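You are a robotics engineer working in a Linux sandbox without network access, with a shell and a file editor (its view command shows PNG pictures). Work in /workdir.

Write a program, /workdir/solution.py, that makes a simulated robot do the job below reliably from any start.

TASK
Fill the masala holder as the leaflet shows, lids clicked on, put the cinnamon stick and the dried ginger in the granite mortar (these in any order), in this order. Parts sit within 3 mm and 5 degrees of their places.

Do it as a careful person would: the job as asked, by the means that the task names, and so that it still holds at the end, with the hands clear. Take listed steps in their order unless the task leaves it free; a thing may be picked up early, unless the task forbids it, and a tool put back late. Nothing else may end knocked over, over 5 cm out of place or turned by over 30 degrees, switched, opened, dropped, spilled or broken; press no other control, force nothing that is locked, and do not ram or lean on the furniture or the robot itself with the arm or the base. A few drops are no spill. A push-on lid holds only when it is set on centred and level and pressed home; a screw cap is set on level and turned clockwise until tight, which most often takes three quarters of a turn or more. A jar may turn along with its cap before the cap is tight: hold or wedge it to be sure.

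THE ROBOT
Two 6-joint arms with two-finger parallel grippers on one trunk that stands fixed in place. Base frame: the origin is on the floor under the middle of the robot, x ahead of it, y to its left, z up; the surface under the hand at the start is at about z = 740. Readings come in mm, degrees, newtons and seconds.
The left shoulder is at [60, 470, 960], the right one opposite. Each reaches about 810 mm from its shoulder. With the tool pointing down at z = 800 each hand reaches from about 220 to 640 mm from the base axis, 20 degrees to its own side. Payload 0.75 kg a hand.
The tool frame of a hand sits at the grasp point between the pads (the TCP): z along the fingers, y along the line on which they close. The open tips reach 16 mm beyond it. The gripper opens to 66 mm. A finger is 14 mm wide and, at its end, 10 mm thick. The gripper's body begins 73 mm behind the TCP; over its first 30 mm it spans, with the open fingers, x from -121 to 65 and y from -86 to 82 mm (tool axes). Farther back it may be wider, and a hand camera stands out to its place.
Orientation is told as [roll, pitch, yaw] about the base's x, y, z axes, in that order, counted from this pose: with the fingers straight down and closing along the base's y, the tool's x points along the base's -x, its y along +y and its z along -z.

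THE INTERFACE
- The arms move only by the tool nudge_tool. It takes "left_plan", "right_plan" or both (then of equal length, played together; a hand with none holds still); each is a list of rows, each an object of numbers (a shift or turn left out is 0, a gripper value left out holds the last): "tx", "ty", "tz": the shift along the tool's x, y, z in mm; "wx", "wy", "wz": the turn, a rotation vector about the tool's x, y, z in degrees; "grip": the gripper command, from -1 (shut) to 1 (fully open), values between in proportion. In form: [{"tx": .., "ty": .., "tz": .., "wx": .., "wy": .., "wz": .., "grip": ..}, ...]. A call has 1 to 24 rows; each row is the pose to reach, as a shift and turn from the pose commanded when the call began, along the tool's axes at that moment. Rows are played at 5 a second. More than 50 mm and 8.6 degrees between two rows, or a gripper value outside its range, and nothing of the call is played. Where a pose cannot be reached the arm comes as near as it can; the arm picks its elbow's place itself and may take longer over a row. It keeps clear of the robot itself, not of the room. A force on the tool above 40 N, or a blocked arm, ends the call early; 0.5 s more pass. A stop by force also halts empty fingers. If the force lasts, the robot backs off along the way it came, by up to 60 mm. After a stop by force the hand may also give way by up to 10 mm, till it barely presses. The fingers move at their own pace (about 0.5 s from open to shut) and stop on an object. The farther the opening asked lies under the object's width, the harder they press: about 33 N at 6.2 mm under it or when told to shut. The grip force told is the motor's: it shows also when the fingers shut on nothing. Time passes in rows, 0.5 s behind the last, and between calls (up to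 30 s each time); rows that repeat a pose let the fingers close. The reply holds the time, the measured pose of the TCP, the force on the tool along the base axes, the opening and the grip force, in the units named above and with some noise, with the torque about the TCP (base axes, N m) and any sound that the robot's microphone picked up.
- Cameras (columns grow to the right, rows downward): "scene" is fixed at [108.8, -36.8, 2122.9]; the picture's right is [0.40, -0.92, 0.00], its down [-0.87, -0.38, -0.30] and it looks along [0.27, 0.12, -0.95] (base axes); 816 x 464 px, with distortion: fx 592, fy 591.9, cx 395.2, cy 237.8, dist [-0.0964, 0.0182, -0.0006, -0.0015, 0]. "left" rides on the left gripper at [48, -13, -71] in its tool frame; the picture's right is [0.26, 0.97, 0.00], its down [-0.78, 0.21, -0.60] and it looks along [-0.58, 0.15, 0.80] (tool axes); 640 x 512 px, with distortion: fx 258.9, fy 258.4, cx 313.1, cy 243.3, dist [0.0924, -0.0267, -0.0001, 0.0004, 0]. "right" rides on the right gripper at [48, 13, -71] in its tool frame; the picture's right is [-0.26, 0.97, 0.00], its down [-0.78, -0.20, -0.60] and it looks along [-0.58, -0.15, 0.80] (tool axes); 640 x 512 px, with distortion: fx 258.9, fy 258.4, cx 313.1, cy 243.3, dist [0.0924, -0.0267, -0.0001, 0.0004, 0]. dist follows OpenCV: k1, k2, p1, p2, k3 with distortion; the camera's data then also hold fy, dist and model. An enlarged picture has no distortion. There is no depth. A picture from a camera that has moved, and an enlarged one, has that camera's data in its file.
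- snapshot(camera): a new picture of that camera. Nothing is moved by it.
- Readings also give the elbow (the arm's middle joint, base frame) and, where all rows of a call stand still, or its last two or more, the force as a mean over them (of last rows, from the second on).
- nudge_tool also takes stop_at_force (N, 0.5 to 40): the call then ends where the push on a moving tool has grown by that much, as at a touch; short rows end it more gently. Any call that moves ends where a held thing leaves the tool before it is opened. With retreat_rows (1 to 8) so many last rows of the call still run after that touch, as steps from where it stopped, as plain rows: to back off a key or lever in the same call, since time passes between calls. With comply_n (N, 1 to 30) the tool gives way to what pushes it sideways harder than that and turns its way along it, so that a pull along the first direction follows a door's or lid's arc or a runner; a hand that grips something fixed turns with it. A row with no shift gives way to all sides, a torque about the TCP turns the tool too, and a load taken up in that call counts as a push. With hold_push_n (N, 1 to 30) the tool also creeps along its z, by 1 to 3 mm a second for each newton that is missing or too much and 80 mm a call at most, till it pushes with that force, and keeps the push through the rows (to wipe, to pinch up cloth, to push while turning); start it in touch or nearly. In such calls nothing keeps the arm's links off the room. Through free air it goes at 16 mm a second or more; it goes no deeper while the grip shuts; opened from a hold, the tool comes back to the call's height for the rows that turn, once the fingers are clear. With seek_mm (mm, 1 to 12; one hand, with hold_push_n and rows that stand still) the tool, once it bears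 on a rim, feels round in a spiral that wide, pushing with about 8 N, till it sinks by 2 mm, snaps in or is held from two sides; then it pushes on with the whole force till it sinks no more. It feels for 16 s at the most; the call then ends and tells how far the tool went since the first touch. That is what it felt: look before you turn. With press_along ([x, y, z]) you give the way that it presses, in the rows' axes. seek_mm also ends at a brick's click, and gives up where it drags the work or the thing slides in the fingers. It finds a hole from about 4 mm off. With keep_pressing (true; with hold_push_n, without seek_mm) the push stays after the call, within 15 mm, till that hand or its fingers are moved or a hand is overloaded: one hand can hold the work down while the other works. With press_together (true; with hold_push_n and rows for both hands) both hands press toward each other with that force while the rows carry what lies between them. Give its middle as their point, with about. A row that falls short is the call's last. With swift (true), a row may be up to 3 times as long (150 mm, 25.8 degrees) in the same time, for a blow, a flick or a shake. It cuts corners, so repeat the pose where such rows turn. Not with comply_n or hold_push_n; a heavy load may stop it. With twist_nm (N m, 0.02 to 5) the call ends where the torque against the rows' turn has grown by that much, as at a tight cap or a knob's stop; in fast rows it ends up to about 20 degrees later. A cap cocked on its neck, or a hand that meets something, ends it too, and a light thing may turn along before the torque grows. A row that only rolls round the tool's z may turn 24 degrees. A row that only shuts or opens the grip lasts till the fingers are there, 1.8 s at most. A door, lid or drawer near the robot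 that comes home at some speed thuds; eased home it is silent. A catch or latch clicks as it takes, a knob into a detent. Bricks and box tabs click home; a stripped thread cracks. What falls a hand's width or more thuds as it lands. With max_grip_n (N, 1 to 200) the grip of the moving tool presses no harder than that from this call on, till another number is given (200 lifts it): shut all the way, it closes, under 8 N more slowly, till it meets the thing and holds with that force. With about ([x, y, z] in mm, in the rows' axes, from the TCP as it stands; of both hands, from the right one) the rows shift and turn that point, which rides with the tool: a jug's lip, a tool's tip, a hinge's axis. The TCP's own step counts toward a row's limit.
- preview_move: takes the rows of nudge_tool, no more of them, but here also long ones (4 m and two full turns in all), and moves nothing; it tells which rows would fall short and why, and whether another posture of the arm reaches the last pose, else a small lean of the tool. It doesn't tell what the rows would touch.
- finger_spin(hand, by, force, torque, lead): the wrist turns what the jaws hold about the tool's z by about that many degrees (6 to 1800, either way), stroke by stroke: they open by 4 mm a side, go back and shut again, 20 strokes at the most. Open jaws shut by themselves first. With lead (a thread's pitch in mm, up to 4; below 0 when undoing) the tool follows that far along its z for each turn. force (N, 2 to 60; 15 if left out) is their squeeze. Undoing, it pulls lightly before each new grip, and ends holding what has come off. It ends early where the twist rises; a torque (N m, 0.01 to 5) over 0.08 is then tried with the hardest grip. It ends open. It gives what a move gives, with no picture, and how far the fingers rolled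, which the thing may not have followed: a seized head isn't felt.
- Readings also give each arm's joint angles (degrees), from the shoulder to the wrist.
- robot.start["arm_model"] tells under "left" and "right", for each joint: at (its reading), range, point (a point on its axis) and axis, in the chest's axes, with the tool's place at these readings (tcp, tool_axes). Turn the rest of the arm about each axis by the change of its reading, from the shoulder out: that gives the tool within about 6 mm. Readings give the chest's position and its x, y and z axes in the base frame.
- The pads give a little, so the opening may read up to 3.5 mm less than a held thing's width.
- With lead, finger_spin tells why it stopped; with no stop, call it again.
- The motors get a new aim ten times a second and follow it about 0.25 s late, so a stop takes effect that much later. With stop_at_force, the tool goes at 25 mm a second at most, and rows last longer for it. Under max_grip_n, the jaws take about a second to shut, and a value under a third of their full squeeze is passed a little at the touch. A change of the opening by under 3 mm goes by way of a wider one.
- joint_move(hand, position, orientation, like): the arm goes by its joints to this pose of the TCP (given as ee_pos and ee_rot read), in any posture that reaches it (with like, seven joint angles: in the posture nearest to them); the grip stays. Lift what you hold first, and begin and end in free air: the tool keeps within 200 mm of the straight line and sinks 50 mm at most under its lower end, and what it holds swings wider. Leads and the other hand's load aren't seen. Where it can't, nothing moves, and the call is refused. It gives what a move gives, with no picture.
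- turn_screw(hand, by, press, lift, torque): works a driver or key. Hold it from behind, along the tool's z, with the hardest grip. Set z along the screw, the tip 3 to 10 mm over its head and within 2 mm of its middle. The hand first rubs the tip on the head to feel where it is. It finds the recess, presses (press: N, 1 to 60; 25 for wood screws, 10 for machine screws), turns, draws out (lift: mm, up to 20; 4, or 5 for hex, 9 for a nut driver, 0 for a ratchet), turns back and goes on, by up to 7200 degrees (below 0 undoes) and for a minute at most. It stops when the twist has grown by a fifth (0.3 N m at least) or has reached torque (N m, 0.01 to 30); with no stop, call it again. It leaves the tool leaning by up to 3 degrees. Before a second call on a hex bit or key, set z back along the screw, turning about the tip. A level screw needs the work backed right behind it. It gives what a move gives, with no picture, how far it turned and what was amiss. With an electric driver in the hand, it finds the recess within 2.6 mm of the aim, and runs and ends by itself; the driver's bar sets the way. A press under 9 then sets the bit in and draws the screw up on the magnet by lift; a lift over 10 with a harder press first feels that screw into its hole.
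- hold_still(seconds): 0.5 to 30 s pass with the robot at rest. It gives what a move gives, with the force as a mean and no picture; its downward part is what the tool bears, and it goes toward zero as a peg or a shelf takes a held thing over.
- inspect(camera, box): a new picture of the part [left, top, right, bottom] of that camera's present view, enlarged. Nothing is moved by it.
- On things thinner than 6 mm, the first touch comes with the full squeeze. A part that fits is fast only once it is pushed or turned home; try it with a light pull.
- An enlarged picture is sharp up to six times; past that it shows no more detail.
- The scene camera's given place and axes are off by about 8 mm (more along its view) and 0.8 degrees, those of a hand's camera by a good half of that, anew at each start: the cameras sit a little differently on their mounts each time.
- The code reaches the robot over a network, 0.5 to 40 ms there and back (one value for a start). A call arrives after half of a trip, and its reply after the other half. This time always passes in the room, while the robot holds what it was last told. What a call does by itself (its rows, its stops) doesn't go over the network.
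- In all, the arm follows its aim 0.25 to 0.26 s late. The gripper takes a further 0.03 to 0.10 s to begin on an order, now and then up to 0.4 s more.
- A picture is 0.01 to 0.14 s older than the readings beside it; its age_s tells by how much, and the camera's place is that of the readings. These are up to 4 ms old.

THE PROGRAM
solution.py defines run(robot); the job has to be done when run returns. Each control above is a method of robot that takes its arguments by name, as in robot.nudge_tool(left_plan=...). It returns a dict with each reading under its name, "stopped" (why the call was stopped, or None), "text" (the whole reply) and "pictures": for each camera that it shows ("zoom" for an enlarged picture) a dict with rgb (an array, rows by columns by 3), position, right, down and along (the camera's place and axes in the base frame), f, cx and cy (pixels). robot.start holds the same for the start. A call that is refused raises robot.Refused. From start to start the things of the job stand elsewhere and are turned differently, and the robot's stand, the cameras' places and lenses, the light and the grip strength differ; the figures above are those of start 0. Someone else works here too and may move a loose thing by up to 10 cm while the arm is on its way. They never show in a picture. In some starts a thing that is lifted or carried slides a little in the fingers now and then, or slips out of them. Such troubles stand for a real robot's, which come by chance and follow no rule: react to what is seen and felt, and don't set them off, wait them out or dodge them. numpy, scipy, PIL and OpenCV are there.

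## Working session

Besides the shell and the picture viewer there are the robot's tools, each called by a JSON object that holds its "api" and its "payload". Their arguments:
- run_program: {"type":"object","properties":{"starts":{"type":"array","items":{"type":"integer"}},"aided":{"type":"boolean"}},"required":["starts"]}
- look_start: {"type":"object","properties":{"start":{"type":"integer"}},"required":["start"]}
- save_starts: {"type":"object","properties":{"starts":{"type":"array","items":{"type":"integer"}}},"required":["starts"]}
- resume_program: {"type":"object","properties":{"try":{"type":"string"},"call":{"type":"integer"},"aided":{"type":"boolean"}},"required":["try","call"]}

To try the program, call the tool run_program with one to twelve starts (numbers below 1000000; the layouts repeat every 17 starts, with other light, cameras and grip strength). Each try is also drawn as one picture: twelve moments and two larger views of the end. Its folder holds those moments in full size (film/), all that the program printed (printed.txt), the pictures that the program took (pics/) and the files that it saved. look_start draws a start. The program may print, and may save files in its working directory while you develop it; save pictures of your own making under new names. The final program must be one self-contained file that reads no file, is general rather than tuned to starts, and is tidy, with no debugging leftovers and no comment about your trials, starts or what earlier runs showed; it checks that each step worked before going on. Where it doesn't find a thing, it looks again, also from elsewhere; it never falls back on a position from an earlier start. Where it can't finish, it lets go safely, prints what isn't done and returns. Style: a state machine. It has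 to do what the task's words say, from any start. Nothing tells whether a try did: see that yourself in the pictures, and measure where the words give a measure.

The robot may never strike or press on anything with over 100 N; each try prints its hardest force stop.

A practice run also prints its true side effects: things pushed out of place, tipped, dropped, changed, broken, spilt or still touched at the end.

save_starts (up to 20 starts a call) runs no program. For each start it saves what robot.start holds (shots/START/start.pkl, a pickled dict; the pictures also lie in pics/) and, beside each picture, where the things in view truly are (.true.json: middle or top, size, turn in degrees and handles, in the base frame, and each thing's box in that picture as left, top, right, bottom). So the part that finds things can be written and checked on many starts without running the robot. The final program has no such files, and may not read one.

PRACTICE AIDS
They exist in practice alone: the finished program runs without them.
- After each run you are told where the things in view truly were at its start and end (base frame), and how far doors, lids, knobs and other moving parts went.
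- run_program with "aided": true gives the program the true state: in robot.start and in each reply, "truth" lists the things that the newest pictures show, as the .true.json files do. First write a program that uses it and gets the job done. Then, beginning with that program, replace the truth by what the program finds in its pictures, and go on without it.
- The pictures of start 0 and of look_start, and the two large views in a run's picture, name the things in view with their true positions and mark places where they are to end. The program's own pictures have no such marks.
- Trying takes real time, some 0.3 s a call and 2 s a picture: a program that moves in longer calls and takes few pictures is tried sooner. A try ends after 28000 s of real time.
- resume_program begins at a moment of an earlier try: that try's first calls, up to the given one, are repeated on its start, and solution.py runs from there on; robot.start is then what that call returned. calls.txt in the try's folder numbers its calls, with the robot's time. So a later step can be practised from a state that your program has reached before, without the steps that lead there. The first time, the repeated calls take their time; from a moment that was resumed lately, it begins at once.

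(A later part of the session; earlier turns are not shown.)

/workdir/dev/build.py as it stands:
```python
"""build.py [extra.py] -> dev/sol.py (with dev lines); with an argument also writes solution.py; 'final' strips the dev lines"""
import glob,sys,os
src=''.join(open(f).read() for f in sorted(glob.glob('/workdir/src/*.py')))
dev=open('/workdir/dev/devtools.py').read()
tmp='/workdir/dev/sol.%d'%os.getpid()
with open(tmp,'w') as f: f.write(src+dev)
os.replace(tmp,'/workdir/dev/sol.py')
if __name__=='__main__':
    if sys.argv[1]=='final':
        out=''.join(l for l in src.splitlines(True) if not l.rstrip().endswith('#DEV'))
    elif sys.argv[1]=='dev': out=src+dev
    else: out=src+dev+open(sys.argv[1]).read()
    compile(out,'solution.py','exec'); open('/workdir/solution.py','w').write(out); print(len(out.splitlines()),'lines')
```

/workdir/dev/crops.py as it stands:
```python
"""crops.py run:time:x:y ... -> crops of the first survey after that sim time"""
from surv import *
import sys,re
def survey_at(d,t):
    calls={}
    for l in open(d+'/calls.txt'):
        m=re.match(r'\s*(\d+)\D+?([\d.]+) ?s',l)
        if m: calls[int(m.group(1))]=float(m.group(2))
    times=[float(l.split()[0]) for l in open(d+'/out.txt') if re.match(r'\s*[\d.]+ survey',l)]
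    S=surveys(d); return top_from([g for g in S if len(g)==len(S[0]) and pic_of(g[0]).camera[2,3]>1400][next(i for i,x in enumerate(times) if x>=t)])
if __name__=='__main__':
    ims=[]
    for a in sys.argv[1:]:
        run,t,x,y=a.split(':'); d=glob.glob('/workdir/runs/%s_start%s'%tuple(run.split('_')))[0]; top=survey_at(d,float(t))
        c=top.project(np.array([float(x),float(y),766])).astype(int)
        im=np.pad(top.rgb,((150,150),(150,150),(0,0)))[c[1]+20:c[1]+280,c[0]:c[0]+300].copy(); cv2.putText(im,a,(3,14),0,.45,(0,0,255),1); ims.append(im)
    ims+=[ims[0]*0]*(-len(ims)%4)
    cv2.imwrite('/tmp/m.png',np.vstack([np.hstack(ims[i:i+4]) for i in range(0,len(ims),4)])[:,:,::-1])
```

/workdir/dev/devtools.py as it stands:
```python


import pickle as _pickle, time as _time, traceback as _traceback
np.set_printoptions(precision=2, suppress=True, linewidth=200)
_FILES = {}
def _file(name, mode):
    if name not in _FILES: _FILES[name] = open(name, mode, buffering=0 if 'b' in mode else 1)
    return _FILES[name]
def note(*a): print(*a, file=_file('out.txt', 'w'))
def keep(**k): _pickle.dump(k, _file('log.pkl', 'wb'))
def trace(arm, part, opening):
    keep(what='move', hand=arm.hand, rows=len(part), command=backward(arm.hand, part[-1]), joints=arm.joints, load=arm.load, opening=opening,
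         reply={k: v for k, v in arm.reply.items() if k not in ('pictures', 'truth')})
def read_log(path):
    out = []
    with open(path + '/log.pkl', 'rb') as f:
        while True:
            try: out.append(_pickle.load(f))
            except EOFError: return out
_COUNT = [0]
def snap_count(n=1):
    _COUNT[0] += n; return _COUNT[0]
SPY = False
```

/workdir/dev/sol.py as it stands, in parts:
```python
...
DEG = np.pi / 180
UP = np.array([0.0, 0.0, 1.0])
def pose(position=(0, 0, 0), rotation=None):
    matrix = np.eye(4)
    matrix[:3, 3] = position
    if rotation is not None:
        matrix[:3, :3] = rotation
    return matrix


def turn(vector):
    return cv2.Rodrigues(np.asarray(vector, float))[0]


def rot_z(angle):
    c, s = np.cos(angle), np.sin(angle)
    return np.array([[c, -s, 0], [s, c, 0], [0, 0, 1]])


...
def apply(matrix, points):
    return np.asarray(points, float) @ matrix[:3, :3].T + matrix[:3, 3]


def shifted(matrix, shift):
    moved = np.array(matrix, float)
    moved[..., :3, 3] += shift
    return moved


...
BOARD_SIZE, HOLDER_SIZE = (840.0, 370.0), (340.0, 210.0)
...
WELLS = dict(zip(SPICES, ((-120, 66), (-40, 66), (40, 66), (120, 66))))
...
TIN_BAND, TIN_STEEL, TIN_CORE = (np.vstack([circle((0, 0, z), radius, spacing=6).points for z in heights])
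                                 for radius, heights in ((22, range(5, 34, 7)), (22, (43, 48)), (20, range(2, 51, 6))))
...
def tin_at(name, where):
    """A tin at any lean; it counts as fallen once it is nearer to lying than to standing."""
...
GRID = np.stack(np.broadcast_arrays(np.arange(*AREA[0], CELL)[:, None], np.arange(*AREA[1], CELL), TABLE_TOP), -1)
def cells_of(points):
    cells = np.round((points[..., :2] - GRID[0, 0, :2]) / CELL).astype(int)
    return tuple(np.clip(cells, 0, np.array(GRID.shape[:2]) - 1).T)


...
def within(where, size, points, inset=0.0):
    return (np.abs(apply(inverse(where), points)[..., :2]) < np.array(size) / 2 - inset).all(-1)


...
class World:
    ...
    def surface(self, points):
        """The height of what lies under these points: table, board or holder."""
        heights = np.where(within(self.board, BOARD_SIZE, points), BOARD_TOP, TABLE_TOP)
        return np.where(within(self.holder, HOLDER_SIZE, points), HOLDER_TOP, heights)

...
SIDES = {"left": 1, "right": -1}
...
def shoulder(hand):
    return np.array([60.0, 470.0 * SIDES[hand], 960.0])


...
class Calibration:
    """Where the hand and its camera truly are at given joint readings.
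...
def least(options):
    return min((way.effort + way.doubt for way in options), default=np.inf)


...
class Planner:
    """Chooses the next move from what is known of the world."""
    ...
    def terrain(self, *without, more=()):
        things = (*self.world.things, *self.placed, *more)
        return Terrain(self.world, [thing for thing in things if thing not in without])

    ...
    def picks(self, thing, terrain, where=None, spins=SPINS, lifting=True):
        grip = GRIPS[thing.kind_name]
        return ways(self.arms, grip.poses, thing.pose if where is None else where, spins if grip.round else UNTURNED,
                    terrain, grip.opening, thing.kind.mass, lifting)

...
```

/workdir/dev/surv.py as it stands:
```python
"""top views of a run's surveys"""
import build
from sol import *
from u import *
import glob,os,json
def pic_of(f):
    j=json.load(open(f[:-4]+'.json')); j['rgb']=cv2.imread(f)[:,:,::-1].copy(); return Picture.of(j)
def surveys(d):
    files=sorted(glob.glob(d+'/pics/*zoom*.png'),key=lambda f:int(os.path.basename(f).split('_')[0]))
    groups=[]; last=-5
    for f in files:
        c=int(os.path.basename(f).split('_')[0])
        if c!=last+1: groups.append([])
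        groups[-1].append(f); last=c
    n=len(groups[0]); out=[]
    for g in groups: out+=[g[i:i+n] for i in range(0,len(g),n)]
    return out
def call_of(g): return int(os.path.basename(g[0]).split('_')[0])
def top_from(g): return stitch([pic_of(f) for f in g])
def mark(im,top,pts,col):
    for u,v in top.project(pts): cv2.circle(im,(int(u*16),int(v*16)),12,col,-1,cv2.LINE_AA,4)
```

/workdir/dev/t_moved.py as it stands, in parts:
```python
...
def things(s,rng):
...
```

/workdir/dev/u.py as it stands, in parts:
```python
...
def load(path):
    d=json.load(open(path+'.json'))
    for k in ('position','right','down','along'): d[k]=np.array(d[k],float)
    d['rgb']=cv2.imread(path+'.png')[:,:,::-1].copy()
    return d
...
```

{"api": "run_program", "payload": {"starts": [1004,1016,1003,1011,1018,1005]}}

```text
start 1004: the program ran to its end; ended at 694 s after 448 calls; force stops 0; side effects: none; picture: runs/032_start1004/film.png
truly, at the start (base frame, mm): teak masala holder middle [497.0, -32.0, 756.0], turned -90.0 degrees; clove tin middle [356.0, 126.0, 772.0], turned 179.0 degrees; cardamom tin middle [346.0, 354.0, 772.0], turned -101.0 degrees; pepper tin middle [449.0, 235.0, 772.0], turned -141.0 degrees; tea leaf tin middle [645.0, 370.0, 772.0], turned -52.0 degrees; granite mortar middle [458.0, -310.0, 773.0], turned -16.0 degrees; granite pestle middle [570.0, -312.0, 760.0], turned -90.0 degrees; wooden scoop middle [325.0, -292.0, 755.0], turned 118.0 degrees; steel tin lid middle [539.0, 358.0, 753.0], turned 80.0 degrees; steel tin lid middle [721.0, 291.0, 747.0], turned -3.0 degrees; steel tin lid middle [685.0, 120.0, 751.0], turned -29.0 degrees; steel tin lid middle [455.0, 375.0, 753.0], turned -97.0 degrees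; cinnamon stick middle [309.0, 268.0, 754.0], turned -96.0 degrees; dried ginger middle [322.0, -185.0, 754.0], turned -2.0 degrees; cream work board middle [482.0, -32.0, 745.0], turned -90.0 degrees
truly, at the end (base frame, mm): teak masala holder middle [497.0, -32.0, 756.0], turned -90.0 degrees; clove tin middle [563.0, 88.0, 780.0], turned 166.0 degrees; cardamom tin middle [563.0, 9.0, 780.0], turned -45.0 degrees; pepper tin middle [564.0, -71.0, 780.0], turned 123.0 degrees; tea leaf tin middle [564.0, -151.0, 780.0], turned -143.0 degrees; granite mortar middle [458.0, -310.0, 773.0], turned -16.0 degrees; granite pestle middle [570.0, -312.0, 760.0], turned -90.0 degrees; wooden scoop middle [325.0, -292.0, 755.0], turned 118.0 degrees; steel tin lid middle [539.0, 358.0, 753.0], turned 80.0 degrees; steel tin lid middle [721.0, 291.0, 747.0], turned -3.0 degrees; steel tin lid middle [589.0, 187.0, 753.0], turned -80.0 degrees; steel tin lid middle [455.0, 375.0, 753.0], turned -97.0 degrees; cinnamon stick middle [309.0, 268.0, 754.0], turned -96.0 degrees; dried ginger middle [322.0, -185.0, 754.0], turned -2.0 degrees
Setback: INJECTED drop
Setback: INJECTED drop
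Setback: INJECTED drop
Setback: INJECTED drop

start 1016: the program ran to its end; ended at 600 s after 398 calls; force stops 0; side effects: none; picture: runs/032_start1016/film.png
truly, at the start (base frame, mm): teak masala holder middle [509.0, 77.0, 756.0], turned -96.0 degrees; clove tin middle [410.0, 407.0, 772.0], turned -20.0 degrees; cardamom tin middle [614.0, 387.0, 772.0], turned -79.0 degrees; pepper tin middle [307.0, 424.0, 772.0], turned -133.0 degrees; tea leaf tin middle [696.0, 117.0, 766.0], turned 90.0 degrees; granite mortar middle [461.0, -234.0, 773.0], turned 116.0 degrees; granite pestle middle [570.0, -212.0, 760.0], turned -90.0 degrees; wooden scoop middle [363.0, -210.0, 755.0], turned 90.0 degrees; steel tin lid middle [544.0, 490.0, 753.0], turned 46.0 degrees; steel tin lid middle [684.0, 249.0, 751.0], turned 48.0 degrees; steel tin lid middle [541.0, 329.0, 753.0], turned 168.0 degrees; steel tin lid middle [699.0, 415.0, 747.0], turned -125.0 degrees; cinnamon stick middle [335.0, 64.0, 754.0], turned 40.0 degrees; dried ginger middle [324.0, 195.0, 754.0], turned 64.0 degrees; cream work board middle [482.0, 68.0, 745.0], turned -90.0 degrees
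truly, at the end (base frame, mm): teak masala holder middle [509.0, 77.0, 756.0], turned -96.0 degrees; clove tin middle [588.0, 189.0, 780.0], turned -115.0 degrees; cardamom tin middle [578.0, 111.0, 780.0], turned -150.0 degrees; pepper tin middle [571.0, 31.0, 780.0], turned -115.0 degrees; tea leaf tin middle [561.0, -48.0, 780.0], turned 15.0 degrees; granite mortar middle [461.0, -234.0, 773.0], turned 116.0 degrees; granite pestle middle [570.0, -212.0, 760.0], turned -90.0 degrees; wooden scoop middle [363.0, -210.0, 755.0], turned 90.0 degrees; steel tin lid middle [544.0, 490.0, 753.0], turned 46.0 degrees; steel tin lid middle [684.0, 249.0, 751.0], turned 48.0 degrees; steel tin lid middle [541.0, 329.0, 753.0], turned 168.0 degrees; steel tin lid middle [699.0, 415.0, 747.0], turned -125.0 degrees; cinnamon stick middle [335.0, 64.0, 754.0], turned 40.0 degrees; dried ginger middle [324.0, 195.0, 754.0], turned 64.0 degrees
Setback: INJECTED drop
Setback: INJECTED drop
Setback: INJECTED drop
Setback: INJECTED drop

start 1003: the program ran to its end; ended at 749 s after 350 calls; force stops 0; side effects: none; picture: runs/032_start1003/film.png
truly, at the start (base frame, mm): teak masala holder middle [499.0, 66.0, 756.0], turned -90.0 degrees; clove tin middle [389.0, 362.0, 772.0], turned -88.0 degrees; cardamom tin middle [310.0, 316.0, 772.0], turned 137.0 degrees; pepper tin middle [567.0, 404.0, 772.0], turned -119.0 degrees; tea leaf tin middle [318.0, 58.0, 772.0], turned -107.0 degrees; granite mortar middle [452.0, -243.0, 773.0], turned 107.0 degrees; granite pestle middle [571.0, -214.0, 760.0], turned -90.0 degrees; wooden scoop middle [321.0, -157.0, 755.0], turned -95.0 degrees; steel tin lid middle [654.0, 162.0, 753.0],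 turned 120.0 degrees; steel tin lid middle [444.0, 501.0, 751.0], turned -99.0 degrees; steel tin lid middle [652.0, 403.0, 753.0], turned 110.0 degrees; steel tin lid middle [558.0, 564.0, 747.0], turned -8.0 degrees; cinnamon stick middle [584.0, 295.0, 754.0], turned 70.0 degrees; dried ginger middle [335.0, 166.0, 754.0], turned -42.0 degrees; cream work board middle [484.0, 66.0, 745.0], turned -90.0 degrees
truly, at the end (base frame, mm): teak masala holder middle [498.0, 67.0, 756.0], turned -90.0 degrees; clove tin middle [389.0, 362.0, 772.0], turned -88.0 degrees; cardamom tin middle [310.0, 316.0, 772.0], turned 137.0 degrees; pepper tin middle [587.0, 308.0, 768.0], turned 161.0 degrees; tea leaf tin middle [318.0, 58.0, 772.0], turned -107.0 degrees; granite mortar middle [452.0, -243.0, 773.0], turned 107.0 degrees; granite pestle middle [571.0, -214.0, 760.0], turned -90.0 degrees; wooden scoop middle [321.0, -157.0, 755.0], turned -95.0 degrees; steel tin lid middle [504.0, 307.0, 753.0], turned 177.0 degrees; steel tin lid middle [444.0, 501.0, 751.0], turned -99.0 degrees; steel tin lid middle [652.0, 403.0, 753.0], turned 110.0 degrees; steel tin lid middle [558.0, 564.0, 747.0], turned -8.0 degrees; cinnamon stick middle [608.0, 287.0, 754.0], turned 71.0 degrees; dried ginger middle [335.0, 166.0, 754.0], turned -42.0 degrees
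Setback: INJECTED drop
Setback: the cinnamon is not between the fingers
Setback: the cinnamon is not between the fingers
Setback: the cinnamon is not between the fingers
Setback: the cinnamon is not between the fingers
Setback: the cinnamon is not between the fingers
Setback: the cinnamon is not between the fingers
Setback: the cinnamon is not between the fingers
Setback: the cinnamon is not between the fingers
Not done: clove tin in its well
Not done: cardamom tin in its well
Not done: pepper tin in its well
Not done: tea tin in its well
Not done: lid on the clove tin
Not done: lid on the cardamom tin
Not done: lid on the pepper tin
Not done: lid on the tea tin
Not done: mortar in its recess
Not done: pestle in its slot
Not done: scoop in its slot
Not done: cinnamon in the mortar
Not done: ginger in the mortar

start 1011: the program ran to its end; ended at 4655 s after 2583 calls; force stops 0; side effects: none; picture: runs/032_start1011/film.png
truly, at the start (base frame, mm): teak masala holder middle [507.0, -44.0, 756.0], turned -90.0 degrees; clove tin middle [318.0, 127.0, 772.0], turned 178.0 degrees; cardamom tin middle [538.0, 458.0, 766.0], turned -74.0 degrees; pepper tin middle [436.0, 388.0, 770.0], turned 169.0 degrees; tea leaf tin middle [694.0, 76.0, 769.0], turned -119.0 degrees; granite mortar middle [475.0, -339.0, 773.0], turned -160.0 degrees; granite pestle middle [581.0, -324.0, 760.0], turned -90.0 degrees; wooden scoop middle [355.0, -227.0, 755.0], turned 113.0 degrees; steel tin lid middle [513.0, 289.0, 753.0], turned -9.0 degrees; steel tin lid middle [489.0, 189.0, 753.0], turned 137.0 degrees; steel tin lid middle [655.0, 331.0, 753.0], turned 54.0 degrees; steel tin lid middle [662.0, 190.0, 753.0], turned -102.0 degrees; cinnamon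 stick middle [377.0, 191.0, 754.0], turned -138.0 degrees; dried ginger middle [364.0, -66.0, 754.0], turned 20.0 degrees; cream work board middle [492.0, -44.0, 745.0], turned -90.0 degrees
truly, at the end (base frame, mm): teak masala holder middle [507.0, -44.0, 756.0], turned -90.0 degrees; clove tin middle [318.0, 127.0, 772.0], turned 178.0 degrees; cardamom tin middle [338.0, 9.0, 772.0], turned 179.0 degrees; pepper tin middle [436.0, 388.0, 770.0], turned 169.0 degrees; tea leaf tin middle [560.0, -3.0, 785.0], turned -112.0 degrees; granite mortar middle [475.0, -339.0, 773.0], turned -160.0 degrees; granite pestle middle [581.0, -324.0, 760.0], turned -90.0 degrees; wooden scoop middle [355.0, -227.0, 755.0], turned 113.0 degrees; steel tin lid middle [513.0, 289.0, 753.0], turned -9.0 degrees; steel tin lid middle [489.0, 189.0, 753.0], turned 137.0 degrees; steel tin lid middle [655.0, 331.0, 753.0], turned 54.0 degrees; steel tin lid middle [662.0, 190.0, 753.0], turned -102.0 degrees; cinnamon stick middle [377.0, 191.0, 754.0], turned -138.0 degrees; dried ginger middle [364.0, -66.0, 754.0], turned 20.0 degrees
Setback: INJECTED drop
Setback: INJECTED drop
Not done: clove tin in its well
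Not done: cardamom tin in its well
Not done: pepper tin in its well
Not done: tea tin in its well
Not done: lid on the clove tin
Not done: lid on the cardamom tin
Not done: lid on the pepper tin
Not done: lid on the tea tin
Not done: mortar in its recess
Not done: pestle in its slot
Not done: scoop in its slot
Not done: cinnamon in the mortar
Not done: ginger in the mortar

start 1018: the program ran to its end; ended at 1116 s after 567 calls; force stops 0; side effects: none; picture: runs/032_start1018/film.png
truly, at the start (base frame, mm): teak masala holder middle [447.0, -32.0, 756.0], turned -90.0 degrees; clove tin middle [280.0, 130.0, 772.0], turned -56.0 degrees; cardamom tin middle [594.0, 93.0, 772.0], turned -94.0 degrees; pepper tin middle [414.0, 396.0, 771.0], turned 88.0 degrees; tea leaf tin middle [507.0, 401.0, 770.0], turned 101.0 degrees; granite mortar middle [410.0, -395.0, 773.0], turned 38.0 degrees; granite pestle middle [520.0, -312.0, 760.0], turned -90.0 degrees; wooden scoop middle [318.0, -243.0, 755.0], turned 175.0 degrees; steel tin lid middle [653.0, 184.0, 747.0], turned -114.0 degrees; steel tin lid middle [496.0, 318.0, 753.0], turned -87.0 degrees; steel tin lid middle [304.0, 353.0, 753.0], turned -100.0 degrees; steel tin lid middle [588.0, 301.0, 753.0], turned -87.0 degrees; cinnamon stick middle [601.0, -43.0, 754.0], turned 11.0 degrees; dried ginger middle [299.0, -182.0, 754.0], turned -126.0 degrees; cream work board middle [432.0, -32.0, 745.0], turned -90.0 degrees
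truly, at the end (base frame, mm): teak masala holder middle [447.0, -32.0, 756.0], turned -90.0 degrees; clove tin middle [512.0, 88.0, 780.0], turned -59.0 degrees; cardamom tin middle [641.0, 100.0, 765.0], turned -84.0 degrees; pepper tin middle [513.0, -71.0, 780.0], turned 87.0 degrees; tea leaf tin middle [513.0, -152.0, 780.0], turned 77.0 degrees; granite mortar middle [410.0, -395.0, 773.0], turned 38.0 degrees; granite pestle middle [520.0, -312.0, 760.0], turned -90.0 degrees; wooden scoop middle [318.0, -243.0, 755.0], turned 175.0 degrees; steel tin lid middle [653.0, 184.0, 747.0], turned -114.0 degrees; steel tin lid middle [496.0, 318.0, 753.0], turned -87.0 degrees; steel tin lid middle [304.0, 353.0, 753.0], turned -100.0 degrees; steel tin lid middle [588.0, 301.0, 753.0], turned -87.0 degrees; cinnamon stick middle [276.0, 60.0, 754.0], turned 90.0 degrees; dried ginger middle [299.0, -182.0, 754.0], turned -126.0 degrees
Setback: INJECTED drop
Setback: INJECTED drop
Setback: INJECTED drop
Setback: INJECTED drop
Setback: no way is seen to get the cardamom tin in its well
Setback: no way is seen to get the cardamom tin in its well
Setback: no way is seen to get the cardamom tin in its well
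Setback: no way is seen to get the cardamom tin in its well
Setback: no way is seen to get the cardamom tin in its well
Setback: no way is seen to get the cardamom tin in its well
Setback: no way is seen to get the cardamom tin in its well
Setback: no way is seen to get the cardamom tin in its well
Not done: cardamom tin in its well
Not done: lid on the clove tin
Not done: lid on the cardamom tin
Not done: lid on the pepper tin
Not done: lid on the tea tin
Not done: mortar in its recess
Not done: pestle in its slot
Not done: scoop in its slot
Not done: cinnamon in the mortar
Not done: ginger in the mortar

start 1005: the program ran to its end; ended at 692 s after 355 calls; force stops 0; side effects: none; picture: runs/032_start1005/film.png
truly, at the start (base frame, mm): teak masala holder middle [447.0, 68.0, 756.0], turned -90.0 degrees; clove tin middle [503.0, 519.0, 766.0], turned 74.0 degrees; cardamom tin middle [282.0, 269.0, 772.0], turned -125.0 degrees; pepper tin middle [358.0, 310.0, 772.0], turned 145.0 degrees; tea leaf tin middle [646.0, 408.0, 766.0], turned -73.0 degrees; granite mortar middle [426.0, -265.0, 773.0], turned -141.0 degrees; granite pestle middle [520.0, -212.0, 760.0], turned -90.0 degrees; wooden scoop middle [303.0, -249.0, 755.0], turned 33.0 degrees; steel tin lid middle [541.0, 432.0, 753.0], turned 4.0 degrees; steel tin lid middle [534.0, 286.0, 753.0], turned 97.0 degrees; steel tin lid middle [635.0, 253.0, 751.0], turned 153.0 degrees; steel tin lid middle [369.0, 479.0, 753.0], turned 40.0 degrees; cinnamon stick middle [599.0, 136.0, 754.0], turned -13.0 degrees; dried ginger middle [379.0, -147.0, 754.0], turned 128.0 degrees; cream work board middle [432.0, 68.0, 745.0], turned -90.0 degrees
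truly, at the end (base frame, mm): teak masala holder middle [447.0, 68.0, 756.0], turned -90.0 degrees; clove tin middle [813.0, 294.0, 762.0], turned -12.0 degrees; cardamom tin middle [513.0, 108.0, 780.0], turned -137.0 degrees; pepper tin middle [512.0, 29.0, 780.0], turned 57.0 degrees; tea leaf tin middle [513.0, -53.0, 780.0], turned -98.0 degrees; granite mortar middle [426.0, -265.0, 773.0], turned -141.0 degrees; granite pestle middle [520.0, -212.0, 760.0], turned -90.0 degrees; wooden scoop middle [303.0, -249.0, 755.0], turned 33.0 degrees; steel tin lid middle [541.0, 432.0, 753.0], turned 4.0 degrees; steel tin lid middle [533.0, 282.0, 753.0], turned 97.0 degrees; steel tin lid middle [635.0, 253.0, 751.0], turned 153.0 degrees; steel tin lid middle [369.0, 479.0, 753.0], turned 40.0 degrees; cinnamon stick middle [599.0, 136.0, 754.0], turned -13.0 degrees; dried ginger middle [379.0, -147.0, 754.0], turned 128.0 degrees
Setback: INJECTED drop
Setback: INJECTED drop
Setback: INJECTED drop
Setback: INJECTED drop
Setback: no way is seen to get the clove tin in its well
Setback: no way is seen to get the clove tin in its well
Setback: no way is seen to get the clove tin in its well
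Setback: no way is seen to get the clove tin in its well
Setback: no way is seen to get the clove tin in its well
Setback: no way is seen to get the clove tin in its well
Setback: no way is seen to get the clove tin in its well
Setback: no way is seen to get the clove tin in its well
Not done: clove tin in its well
Not done: lid on the clove tin
Not done: lid on the cardamom tin
Not done: lid on the pepper tin
Not done: lid on the tea tin
Not done: mortar in its recess
Not done: pestle in its slot
Not done: scoop in its slot
Not done: cinnamon in the mortar
Not done: ginger in the mortar
```

```bash
cd /workdir; python dev/build.py dev
n=$(grep -n "DROP" runs/032_start1011/out.txt | sed -n 2p | cut -d: -f1); sed -n "$n,$((n+60))p" runs/032_start1011/out.txt | cut -c1-170 | grep -v "^ *[0-9]* holder \[" ; grep -c choose runs/032_start1011/out.txt; tail -30 runs/032_start1011/out.txt | cut -c1-170
```

```text
2536 lines
    DROP cardamom 15 of 39 [530.38 278.71 793.41]
SETBACK Stopped('INJECTED drop') 
 256.1 recover
 259.3 survey
      tumbled tea [555.92  -5.11 766.36] lean 60 sure 0.85
 264.9 choose_until
    cardamom left to None tilt 0 effort 8.2 
 264.9 approach
    found [-0.14  1.73 -0.29] lean 0.3 (0.0) yaw -0.0 support 0.73 0.69 122
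 297.8 grasp
    found [-0.06  0.09  0.23] lean 0.4 (0.3) yaw -0.0 support 0.75 0.71 124
    at [ 0.34 -0.07  0.72] dz -0.7 q2 43.5 q5 60.6
    width 43.4 23.9
 303.4 carry
 312.2 aim
    in hand [-0.18  0.49  0.65  0.28  0.09 -0.  ] support 0.80 132 width 43.4
 312.2 set_down
    down [ 0.64 -0.47  0.54] [0.8, 0.1, 1.0]
 315.0 release
 318.8 survey
      tumbled tea [556.01  -5.11 766.26] lean 60 sure 0.84
 323.4 choose_until
    cardamom left to None tilt 8 effort 8.0 
 323.4 approach
    found [ 0.15 -0.26 -2.38] lean 0.1 (0.0) yaw 0.0 support 0.73 0.69 122
 351.8 grasp
    found [-0.24  0.    0.14] lean 0.2 (0.1) yaw -0.0 support 0.75 0.72 125
    at [ 0.11  0.61 -0.62] dz 0.6 q2 46.5 q5 55.6
    width 43.6 24.1
 357.2 carry
 360.2 aim
    in hand [-0.88  0.35  1.84  0.07 -0.41  0.  ] support 0.85 142 width 43.6
 360.2 set_down
    down [ 0.11 -0.22 -0.47] [-3.3, 4.1, 0.9]
 363.1 release
 366.8 survey
      tumbled tea [555.93  -5.12 766.36] lean 60 sure 0.86
 371.3 choose_until
    cardamom left to None tilt 8 effort 8.0 
 371.3 approach
    found [ 1.28 -0.48 -2.48] lean 0.1 (0.0) yaw 0.0 support 0.71 0.66 119
 400.1 grasp
    found [-0.16  0.07  0.52] lean 0.0 (0.1) yaw -0.0 support 0.74 0.67 123
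    at [ 0.15  0.78 -0.04] dz 0.0 q2 46.6 q5 55.8
    width 43.4 23.9
 405.6 carry
 407.9 aim
    in hand [-0.62  0.33  1.95  0.08 -0.36  0.  ] support 0.82 138 width 43.4
 407.9 set_down
    down [-0.83  0.68 -0.5 ] [-1.3, 2.0, 2.4]
 411.0 release
 414.6 survey
      tumbled tea [555.93  -5.11 766.35] lean 60 sure 0.84
 419.2 choose_until
    cardamom left to None tilt 8 effort 8.0 
 419.2 approach
    found [ 1.62 -0.14 -2.25] lean 0.0 (0.0) yaw 0.0 support 0.72 0.67 120
90
    at [0.68 0.97 1.39] dz -1.5 q2 46.0 q5 55.0
    width 43.2 24.3
4584.8 carry
4587.2 aim
    in hand [ 0.1   0.01 -1.28 -0.32 -0.22 -0.01] support 0.83 138 width 43.2
4587.2 set_down
    down [ 1.46 -1.08  1.28] [1.4, -1.1, 0.6]
4590.9 release
4594.6 survey
      tumbled tea [555.92  -5.13 766.36] lean 60 sure 0.84
    1520 holder [514.29 -45.45] -89.2 mor(485,-341,746/0) tea!(556,-5,766/30) pep(439,382,744/12) clo(324,124,746/0) car(344,4,746/0) lid(668,189,746/0) lid(659,330,746/0
4599.3 choose_until
    cardamom left to None tilt 8 effort 8.0 
4599.3 approach
    found [ 1.52 -0.12 -2.82] lean 0.1 (0.0) yaw 0.0 support 0.74 0.70 125
4634.0 grasp
    found [-0.03 -0.34  0.84] lean 0.2 (0.1) yaw -0.0 support 0.78 0.75 130
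    at [-1.11  0.4  -1.98] dz 2.1 q2 46.7 q5 56.2
    width 42.9 23.9
4639.5 carry
4642.6 aim
    in hand [-0.18  0.23  1.5  -0.   -0.56 -0.  ] support 0.86 144 width 42.9
4642.6 set_down
    down [1.49 0.37 0.46] [-0.1, 0.9, 0.9]
4646.2 release
4649.9 survey
      tumbled tea [555.93  -5.12 766.36] lean 60 sure 0.84
    1537 holder [514.29 -45.45] -89.2 mor(485,-341,746/0) tea!(556,-5,766/30) pep(439,382,744/12) clo(324,124,746/0) car(344,6,746/0) lid(668,190,746/0) lid(659,330,746/0
4654.5 choose_until
4654.5 finish
```

```bash
cd /workdir; n=$(grep -n "DROP" runs/032_start1003/out.txt | sed -n 1p | cut -d: -f1); sed -n "$n,$((n+34))p" runs/032_start1003/out.txt | cut -c1-230; echo; n=$(grep -n "DROP" runs/032_start1018/out.txt | cut -d: -f1); for k in $n; do sed -n "$k,$((k+6))p" runs/032_start1018/out.txt | cut -c1-200 | grep "DROP\|tumbled\| holder \["; done; tail -12 runs/032_start1018/out.txt | cut -c1-200; grep DROP runs/032_start1005/out.txt
```

```text
    DROP pepper 10 of 45 [582.71 327.56 796.43]
SETBACK Stopped('INJECTED drop') 
 216.1 recover
 219.3 survey
      tumbled pepper [583.04 313.52 746.08] lean 91 sure 0.73
    71 holder [495.38  69.87] -89.6 mor(451,-239,746/0) pep!(583,314,746/1) car(305,319,746/0) tea(315,61,746/0) clo(383,365,746/0) lid(646,408,746/0) lid(498,310,746/0) lid(437,503,745/7) lid(551,569,740/0) pes(570,-212,746/0) sc
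 225.8 choose_until
    cinnamon left to None tilt 8 effort 5.7 
 225.8 approach
    found [2.04 2.55 2.19] lean 4.5 (1.9) yaw 0.2 support 0.56 0.51 36
 262.4 grasp
    found [-0.62 -0.18 -2.33] lean 5.1 (4.5) yaw -0.1 support 0.53 0.44 34
    at [-0.79 -0.79  0.65] dz -0.5 q2 58.8 q5 70.3
    width 0.0 18.7
SETBACK Setback('the cinnamon is not between the fingers') 
 268.7 recover
 272.9 survey
      tumbled pepper [582.86 313.49 746.1 ] lean 91 sure 0.73
    86 holder [495.38  69.86] -89.6 mor(451,-239,746/0) pep!(583,313,746/1) car(305,319,746/0) clo(383,365,746/0) tea(315,61,746/0) lid(646,408,746/0) lid(498,310,746/0) lid(437,503,745/7) lid(551,569,740/0) pes(570,-212,746/0) sc
 279.3 choose_until
    cinnamon left to None tilt -10 effort 6.4 
 279.3 approach
    found [ 4.38 -4.78  1.39] lean 1.6 (1.0) yaw 1.1 support 0.55 0.44 35
 318.0 grasp
    found [-0.59  0.2  -6.47] lean 2.3 (1.6) yaw -1.8 support 0.49 0.43 31
    at [-0.13  1.46 -2.33] dz 2.3 q2 63.6 q5 77.5
    width 0.0 19.3
SETBACK Setback('the cinnamon is not between the fingers') 
 325.7 recover
 329.7 survey
      tumbled pepper [582.97 313.5  746.13] lean 91 sure 0.73
    101 holder [495.17  70.01] -89.5 mor(451,-239,746/0) pep!(583,314,746/1) car(305,319,746/0) clo(383,365,746/0) tea(315,61,746/0) lid(646,408,746/0) lid(498,310,746/0) lid(437,503,745/7) lid(551,569,740/0) pes(570,-212,746/0) s
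 338.0 choose_until
    cinnamon left to None tilt 0 effort 7.4 
 338.0 approach

    DROP cardamom 11 of 35 [532.63 115.34 799.87]
      tumbled cardamom [634.   107.64 744.47] lean 101 sure 0.78
    55 holder [445.18 -24.98] -89.9 mor(408,-388,746/0) pep(411,396,746/15) car!(634,108,744/11) tea(505,404,744/11) clo(278,137,746/0) lid(650,191,741/2) lid(493,325,746/0) lid(585,308,746/0) lid(301
    DROP pepper 27 of 55 [452.82  99.04 801.34]
      tumbled cardamom [634.35 107.62 744.24] lean 100 sure 0.84
      tumbled pepper [473.13 206.16 746.81] lean 88 sure 0.86
    66 holder [445.18 -24.99] -89.9 mor(408,-388,746/0) pep!(473,206,747/2) car!(634,108,744/10) tea(505,404,744/11) clo(278,137,746/0) lid(650,191,741/2) lid(493,325,746/0) lid(585,308,746/0) lid(301
    DROP clove 8 of 31 [330.83 108.09 795.92]
      tumbled cardamom [634.29 107.64 744.28] lean 100 sure 0.85
    114 holder [445.17 -24.99] -89.9 mor(408,-388,746/0) car!(634,108,744/10) tea(505,404,744/11) clo(286,131,746/0) lid(650,191,741/2) lid(493,325,746/0) lid(585,308,746/0) lid(301,360,746/0) pes(518
    DROP tea 20 of 37 [407.84 104.89 800.21]
      tumbled cardamom [633.95 107.65 744.5 ] lean 101 sure 0.79
    138 holder [445.19 -25.  ] -89.9 mor(408,-388,746/0) car!(634,108,745/11) tea(453,184,746/0) lid(650,191,741/2) lid(493,325,746/0) lid(585,308,746/0) lid(301,360,746/0) pes(518,-306,746/0) sco(317
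1062.4 search
      tumbled cardamom [634.68 106.38 744.6 ] lean 101 sure 0.82
    left 
      tumbled cardamom [637.78 110.12 744.19] lean 100 sure 0.94
    right 
1095.4 choose_until
SETBACK Setback('no way is seen to get the cardamom tin in its well') 
1095.4 recover
1112.2 survey
      tumbled cardamom [634.36 107.66 744.24] lean 100 sure 0.83
    325 holder [445.19 -24.99] -89.9 mor(408,-388,746/0) lid(650,191,741/2) lid(493,325,746/0) lid(585,308,746/0) lid(301,360,746/0) pes(518,-306,746/0) sco(317,-236,746/0) cin(273,66,746/0) gin(298,-
1115.7 finish
    DROP pepper 30 of 41 [490.2   48.52 795.74]
    DROP tea 45 of 52 [499.53 -51.3  833.  ]
    DROP cardamom 23 of 35 [473.04 120.76 799.67]
    DROP clove 15 of 29 [529.83 301.51 790.59]
```

```bash
cd /workdir; ./py dev/crops.py 032_1003:219:590:310 032_1011:259:560:0 032_1018:1100:630:110 032_1005:400:760:294
```

```text
Traceback (most recent call last):
  File "/workdir/dev/crops.py", line 14, in <module>
    run,t,x,y=a.split(':'); d=glob.glob('/workdir/runs/%s_start%s'%tuple(run.split('_')))[0]; top=survey_at(d,float(t))
                                                                                                  ~~~~~~~~~^^^^^^^^^^^^
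  File "/workdir/dev/crops.py", line 10, in survey_at
    S=surveys(d); return top_from([g for g in S if len(g)==len(S[0]) and pic_of(g[0]).camera[2,3]>1400][next(i for i,x in enumerate(times) if x>=t)])
                                  ~~~~~~~~~~~~~~~~~~~~~~~~~~~~~~~~~~~~~~~~~~~~~~~~~~~~~~~~~~~~~~~~~~~~~^^^^^^^^^^^^^^^^^^^^^^^^^^^^^^^^^^^^^^^^^^^^^
IndexError: list index out of range
```

View /tmp/m.png

```text
The path /tmp/m.png does not exist. Please provide a valid path.
```

```bash
cd /workdir; grep -A8 "DROP clove" runs/032_start1005/out.txt | cut -c1-150; ./py dev/crops.py 032_1003:219:590:310 032_1011:259:560:0 032_1018:200:630:110 032_1018:200:560:110
```

```text
    DROP clove 15 of 29 [529.83 301.51 790.59]
SETBACK Stopped('INJECTED drop') 
 432.0 recover
 435.5 survey
      tumbled clove [800.64 291.54 740.81] lean 88 sure 0.65
    124 holder [433.95  67.66] -90.2 mor(412,-265,746/0) clo!(801,292,741/2) lid(528,431,746/0) lid(520,281,746/0) lid(357,479,746/0) lid(621,252,744/
 441.2 choose_until
SETBACK Setback('no way is seen to get the clove tin in its well') 
 441.2 recover
```

View /tmp/m.png

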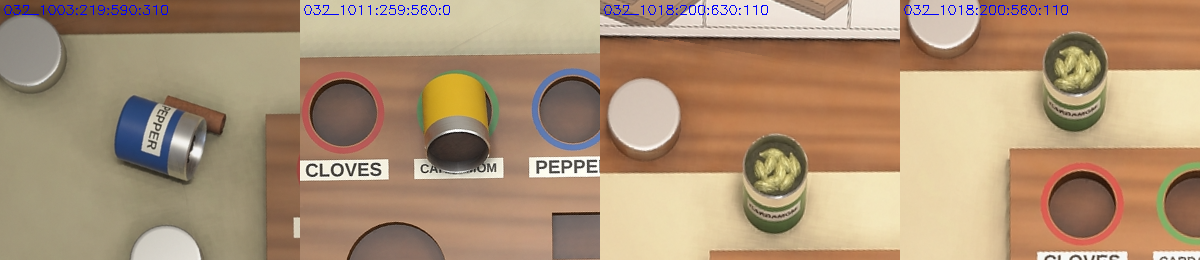

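```bash
cd /workdir; sed -n 1,40p dev/t_plan.py; sed -n 1,75p src/40_arm.py
```

```text
from tops import *
import time,sys,os,copy
class FakeArm:
    def __init__(s,h): s.hand=h; s.model=Calibration(h,np.eye(4)); s.side=SIDES[h]; s.mishaps=[]
if os.path.exists('/workdir/dev/worlds.pkl'): W=pickle.load(open('/workdir/dev/worlds.pkl','rb'))
else:
    W={}
    for s in range(17):
        top,T=top_of(s); w=World(); w.take_in(top); w.update([],set()); w.top=None; W[s]=w
    pickle.dump(W,open('/workdir/dev/worlds.pkl','wb'))
arms=[FakeArm(h) for h in SIDES]
def simulate(w):
    w.first_holder=w.holder; done=[]; out=[]; w.slack=0; w.room_in_view=np.full(GRID.shape[:2],999.)
    for _ in range(40):
        P=Planner(arms,w,done)
        if not P.due: break
        pull=P.pull() if not done else None
        m=P.room_for(pull) if pull else P.next_move()
        if pull and not m:
            out.append('PULL %s %s -> %s awk %.0f>%.0f'%(pull.arm.hand,(pull.end-pull.start)[:2,3].round(),(as_step(inverse(w.holder)@pull.holder)/spread(1,1))[[0,1,5]].round(),P.awkwardness(w.holder),P.awkwardness(pull.holder))); w.holder=pull.holder; continue
        if m is None:
            out.append('NONE:'+','.join(x.name+' %.1f'%least(P.settings(x,P.terrain())) for x in P.due)+str([(t.pose[:3,3].round().tolist(),float(least(P.picks(t,P.terrain(t))))) for t in w.things if t.name in [x.name for x in P.due]])); done+=P.due; w.things=[t for t in w.things if t.name not in [x.name for x in P.due]]; continue
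        tilt=np.arcsin(-m.grasp[2,0])/DEG
        out.append('%s%s %s%.0f/%.0f'%('' if m.seat else '>',m.thing.name[:3],m.arm.hand[0].upper(),tilt,m.effort))
        m.thing.pose=m.end if m.seat else levelled(m.end,746)
        if m.seat: done.append(m.seat); w.things.remove(m.thing)
    return out
if __name__=='__main__':
  for s in map(int,sys.argv[1:]):
    t0=time.time(); out=simulate(copy.deepcopy(W[s]))
    print(s,'%.0fs'%(time.time()-t0),'|'.join(out),flush=True)


# ---------------------------------------------------------------- the arms

SIDES = {"left": 1, "right": -1}
UPPER_ARM, FOREARM, HAND = np.array([59.5, 0, 300]), 300.0, 199.75
LOWEST_JOINTS = np.array([-170, -95, 22, -150, 12, -165]) * DEG
HIGHEST_JOINTS = np.array([170, 69.7, 170, 150, 122, 165]) * DEG
STIFFNESS = np.array([3.4, 3.4, 3.4, 1.3, 1.3, 1.3]) / DEG
SHOULDER_TORQUE = 13.0


def shoulder(hand):
    return np.array([60.0, 470.0 * SIDES[hand], 960.0])


def chain(hand, joints):
    """The tool's pose, the six joint axes and a point on each of them."""
    base = rot_z(joints[0])
    elbow = shoulder(hand) + base @ rot_y(joints[1]) @ UPPER_ARM
    forearm = base @ rot_y(joints[1] + joints[2])
    wrist = elbow + FOREARM * forearm[:, 2]
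    rolled = forearm @ rot_z(joints[3])
    rotation = rolled @ rot_y(joints[4]) @ rot_z(joints[5])
    axes = np.array([UP, base[:, 1], base[:, 1], forearm[:, 2], rolled[:, 1], rotation[:, 2]])
    points = np.array([shoulder(hand), shoulder(hand), elbow, wrist, wrist, wrist])
    return pose(wrist + HAND * rotation[:, 2], rotation), axes, points


def forward(hand, joints):
    return chain(hand, joints)[0]


def backward(hand, tool, least_elbow=0.0):
    """The joint angles for a tool pose, or for each of a stack; where that is too far, the hand ends short of it."""
    x, y, z = (tool[..., :3, 3] - HAND * tool[..., :3, 2] - shoulder(hand)).T
    upper, offset = np.linalg.norm(UPPER_ARM), np.arctan2(UPPER_ARM[0], UPPER_ARM[2])
    bend = np.arccos(np.clip((x * x + y * y + z * z - upper ** 2 - FOREARM ** 2) / (2 * upper * FOREARM), -1, 1))
    bend = np.maximum(bend, least_elbow - offset)
    lean = np.arctan2(np.hypot(x, y), z) - np.arctan2(FOREARM * np.sin(bend), upper + FOREARM * np.cos(bend))
    heading = np.arctan2(y, x)
    ahead, aside, upward = np.moveaxis(tool[..., :3, :3], (-2, -1), (0, 1))
    ahead, aside = np.cos(heading) * ahead + np.sin(heading) * aside, np.cos(heading) * aside - np.sin(heading) * ahead
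    cos, sin = np.cos(lean + bend), np.sin(lean + bend)
    across, along = cos * ahead - sin * upward, sin * ahead + cos * upward
    return np.array([heading, lean - offset, bend + offset, np.arctan2(aside[2], across[2]),
                     np.arccos(np.clip(along[2], -1, 1)), np.arctan2(along[1], -along[0])]).T


def joint_room(joints):
    return np.minimum(joints - LOWEST_JOINTS, HIGHEST_JOINTS - joints).min(-1)


def torques(hand, joints, force, own_weight=True):
    """What the arm's weight and a force (N) on the tool do to each joint, in N m."""
    tool, axes, points = chain(hand, joints)
    loads = [(tool[:3, 3], np.asarray(force, float), 6)]
    if own_weight:
        loads += [(points[1:3].mean(0), -12.8 * UP, 2), (points[2:4].mean(0), -9.8 * UP, 3),
                  (apply(tool, (-10, 0, -120)), -8.8 * UP, 6)]
    return sum((np.cross(place - points, pull) * axes).sum(1) * (np.arange(6) < count)
               for place, pull, count in loads) / 1000


def overloaded(joints, mass):
    """Whether the shoulder is too weak to lift a thing of this mass (kg) here; it can still hold and lower it."""
    _, lean, bend, roll, wrist, _ = joints.T
    weight, slope = 9.81 * mass, lean + bend
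    upper = UPPER_ARM[0] * np.cos(lean) + UPPER_ARM[2] * np.sin(lean)
    hand = np.sin(slope) * np.cos(wrist) + np.cos(slope) * np.sin(wrist) * np.cos(roll)
    torque = upper * (25 + weight) + FOREARM * np.sin(slope) * (13.7 + weight) + HAND * hand * (3.5 + weight)
    return torque / 1000 > SHOULDER_TORQUE


def aimed(azimuth, tilt, roll=0.0):
```

```bash
cd /workdir; cat > dev/t_fallen.py <<'E'
"""share of fallen-tin poses for which the planner finds a first move"""
import build
from sol import *
import sol,pickle,copy,sys,time
class FakeArm:
    def __init__(s,h): s.hand=h; s.model=Calibration(h,np.eye(4)); s.side=SIDES[h]; s.mishaps=[]
arms=[FakeArm(h) for h in SIDES]
class U(pickle.Unpickler):
    def find_class(s,m,n): return getattr(sol,n) if hasattr(sol,n) and not m.startswith('numpy') else super().find_class(m,n)
W=U(open('/workdir/dev/worlds.pkl','rb')).load()
def case(rng,kind):
    w=copy.deepcopy(W[int(rng.choice([0,1,2,3,4,5,6,7,8,9,11,12,13,15,16]))]); w.slack=0; w.room_in_view=np.full(GRID.shape[:2],999.); w.first_holder=w.holder
    w.things=[t for t in w.things if t.name!='tea']; az=rng.uniform(0,2*np.pi)
    if kind=='well':
        c=apply(w.holder,(*list(WELLS.values())[rng.integers(4)],0)); lean=rng.choice([30,60])*DEG
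        R=turn(rot_z(az)[:,1]*lean); where=pose(c+R[:,2]*(-6 if lean>1 else -4)+UP*6,R); where=shifted(where,UP*(754-apply(where,TIN_CORE)[:,2].min()+1))
    else:
        while True:
            p=np.array([w.board[0,3]+rng.uniform(-100,220),w.board[1,3]+rng.uniform(-150,420),0])
            if not within(w.holder,HOLDER_SIZE,p,-30) and all(np.linalg.norm(t.pose[:2,3]-p[:2])>26+t.kind.size[0]/2 for t in w.things) and not w.clutter[cells_of(p)]: break
        R=turn(rot_z(az)[:,1]*np.pi/2); where=pose(p+UP*(w.surface(p)+22)-26*R[:,2],R)
    t=tin_at('tea',where); w.things.append(t); return w,t
if __name__=='__main__':
  for kind,n in (('well',60),('flat',240)):
    rng=np.random.default_rng(1); rows=[]; t0=time.time()
    for i in range(n):
        w,t=case(rng,kind); P=Planner(arms,w,[]); res=[]
        for w.slack in (0,6): res.append(least(P.picks(t,P.terrain(t))))
        res.append(least(P.picks(t,P.terrain(*w.things))))
        rows.append((min(np.linalg.norm((t.pose[:3,3]-shoulder(h))[:2]) for h in SIDES),t.fallen,*res))
    r=np.array(rows)
    for lo,hi in ((0,560),(560,620),(620,660),(660,700),(700,800)):
        for f in (0,1):
            k=r[(r[:,0]>=lo)&(r[:,0]<hi)&(r[:,1]==f)]
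            if len(k): print(kind,'fallen' if f else 'leans',lo,hi,'n',len(k),'feasible %.2f slack %.2f alone %.2f'%tuple(np.isfinite(k[:,2:]).mean(0)))
    print('%.0fs'%(time.time()-t0))
E
./py dev/t_fallen.py
```

```text
well leans 0 560 n 4 feasible 1.00 slack 1.00 alone 1.00
well fallen 0 560 n 2 feasible 1.00 slack 1.00 alone 1.00
well leans 560 620 n 9 feasible 1.00 slack 1.00 alone 1.00
well fallen 560 620 n 14 feasible 1.00 slack 1.00 alone 1.00
well leans 620 660 n 7 feasible 1.00 slack 1.00 alone 1.00
well fallen 620 660 n 10 feasible 1.00 slack 1.00 alone 1.00
well leans 660 700 n 4 feasible 1.00 slack 1.00 alone 1.00
well fallen 660 700 n 6 feasible 1.00 slack 1.00 alone 1.00
well leans 700 800 n 4 feasible 1.00 slack 1.00 alone 1.00
28s
flat fallen 0 560 n 114 feasible 0.97 slack 1.00 alone 1.00
flat fallen 560 620 n 37 feasible 1.00 slack 1.00 alone 1.00
flat fallen 620 660 n 19 feasible 1.00 slack 1.00 alone 1.00
flat fallen 660 700 n 23 feasible 0.83 slack 0.96 alone 1.00
flat fallen 700 800 n 47 feasible 0.32 slack 0.34 alone 0.43
58s
```

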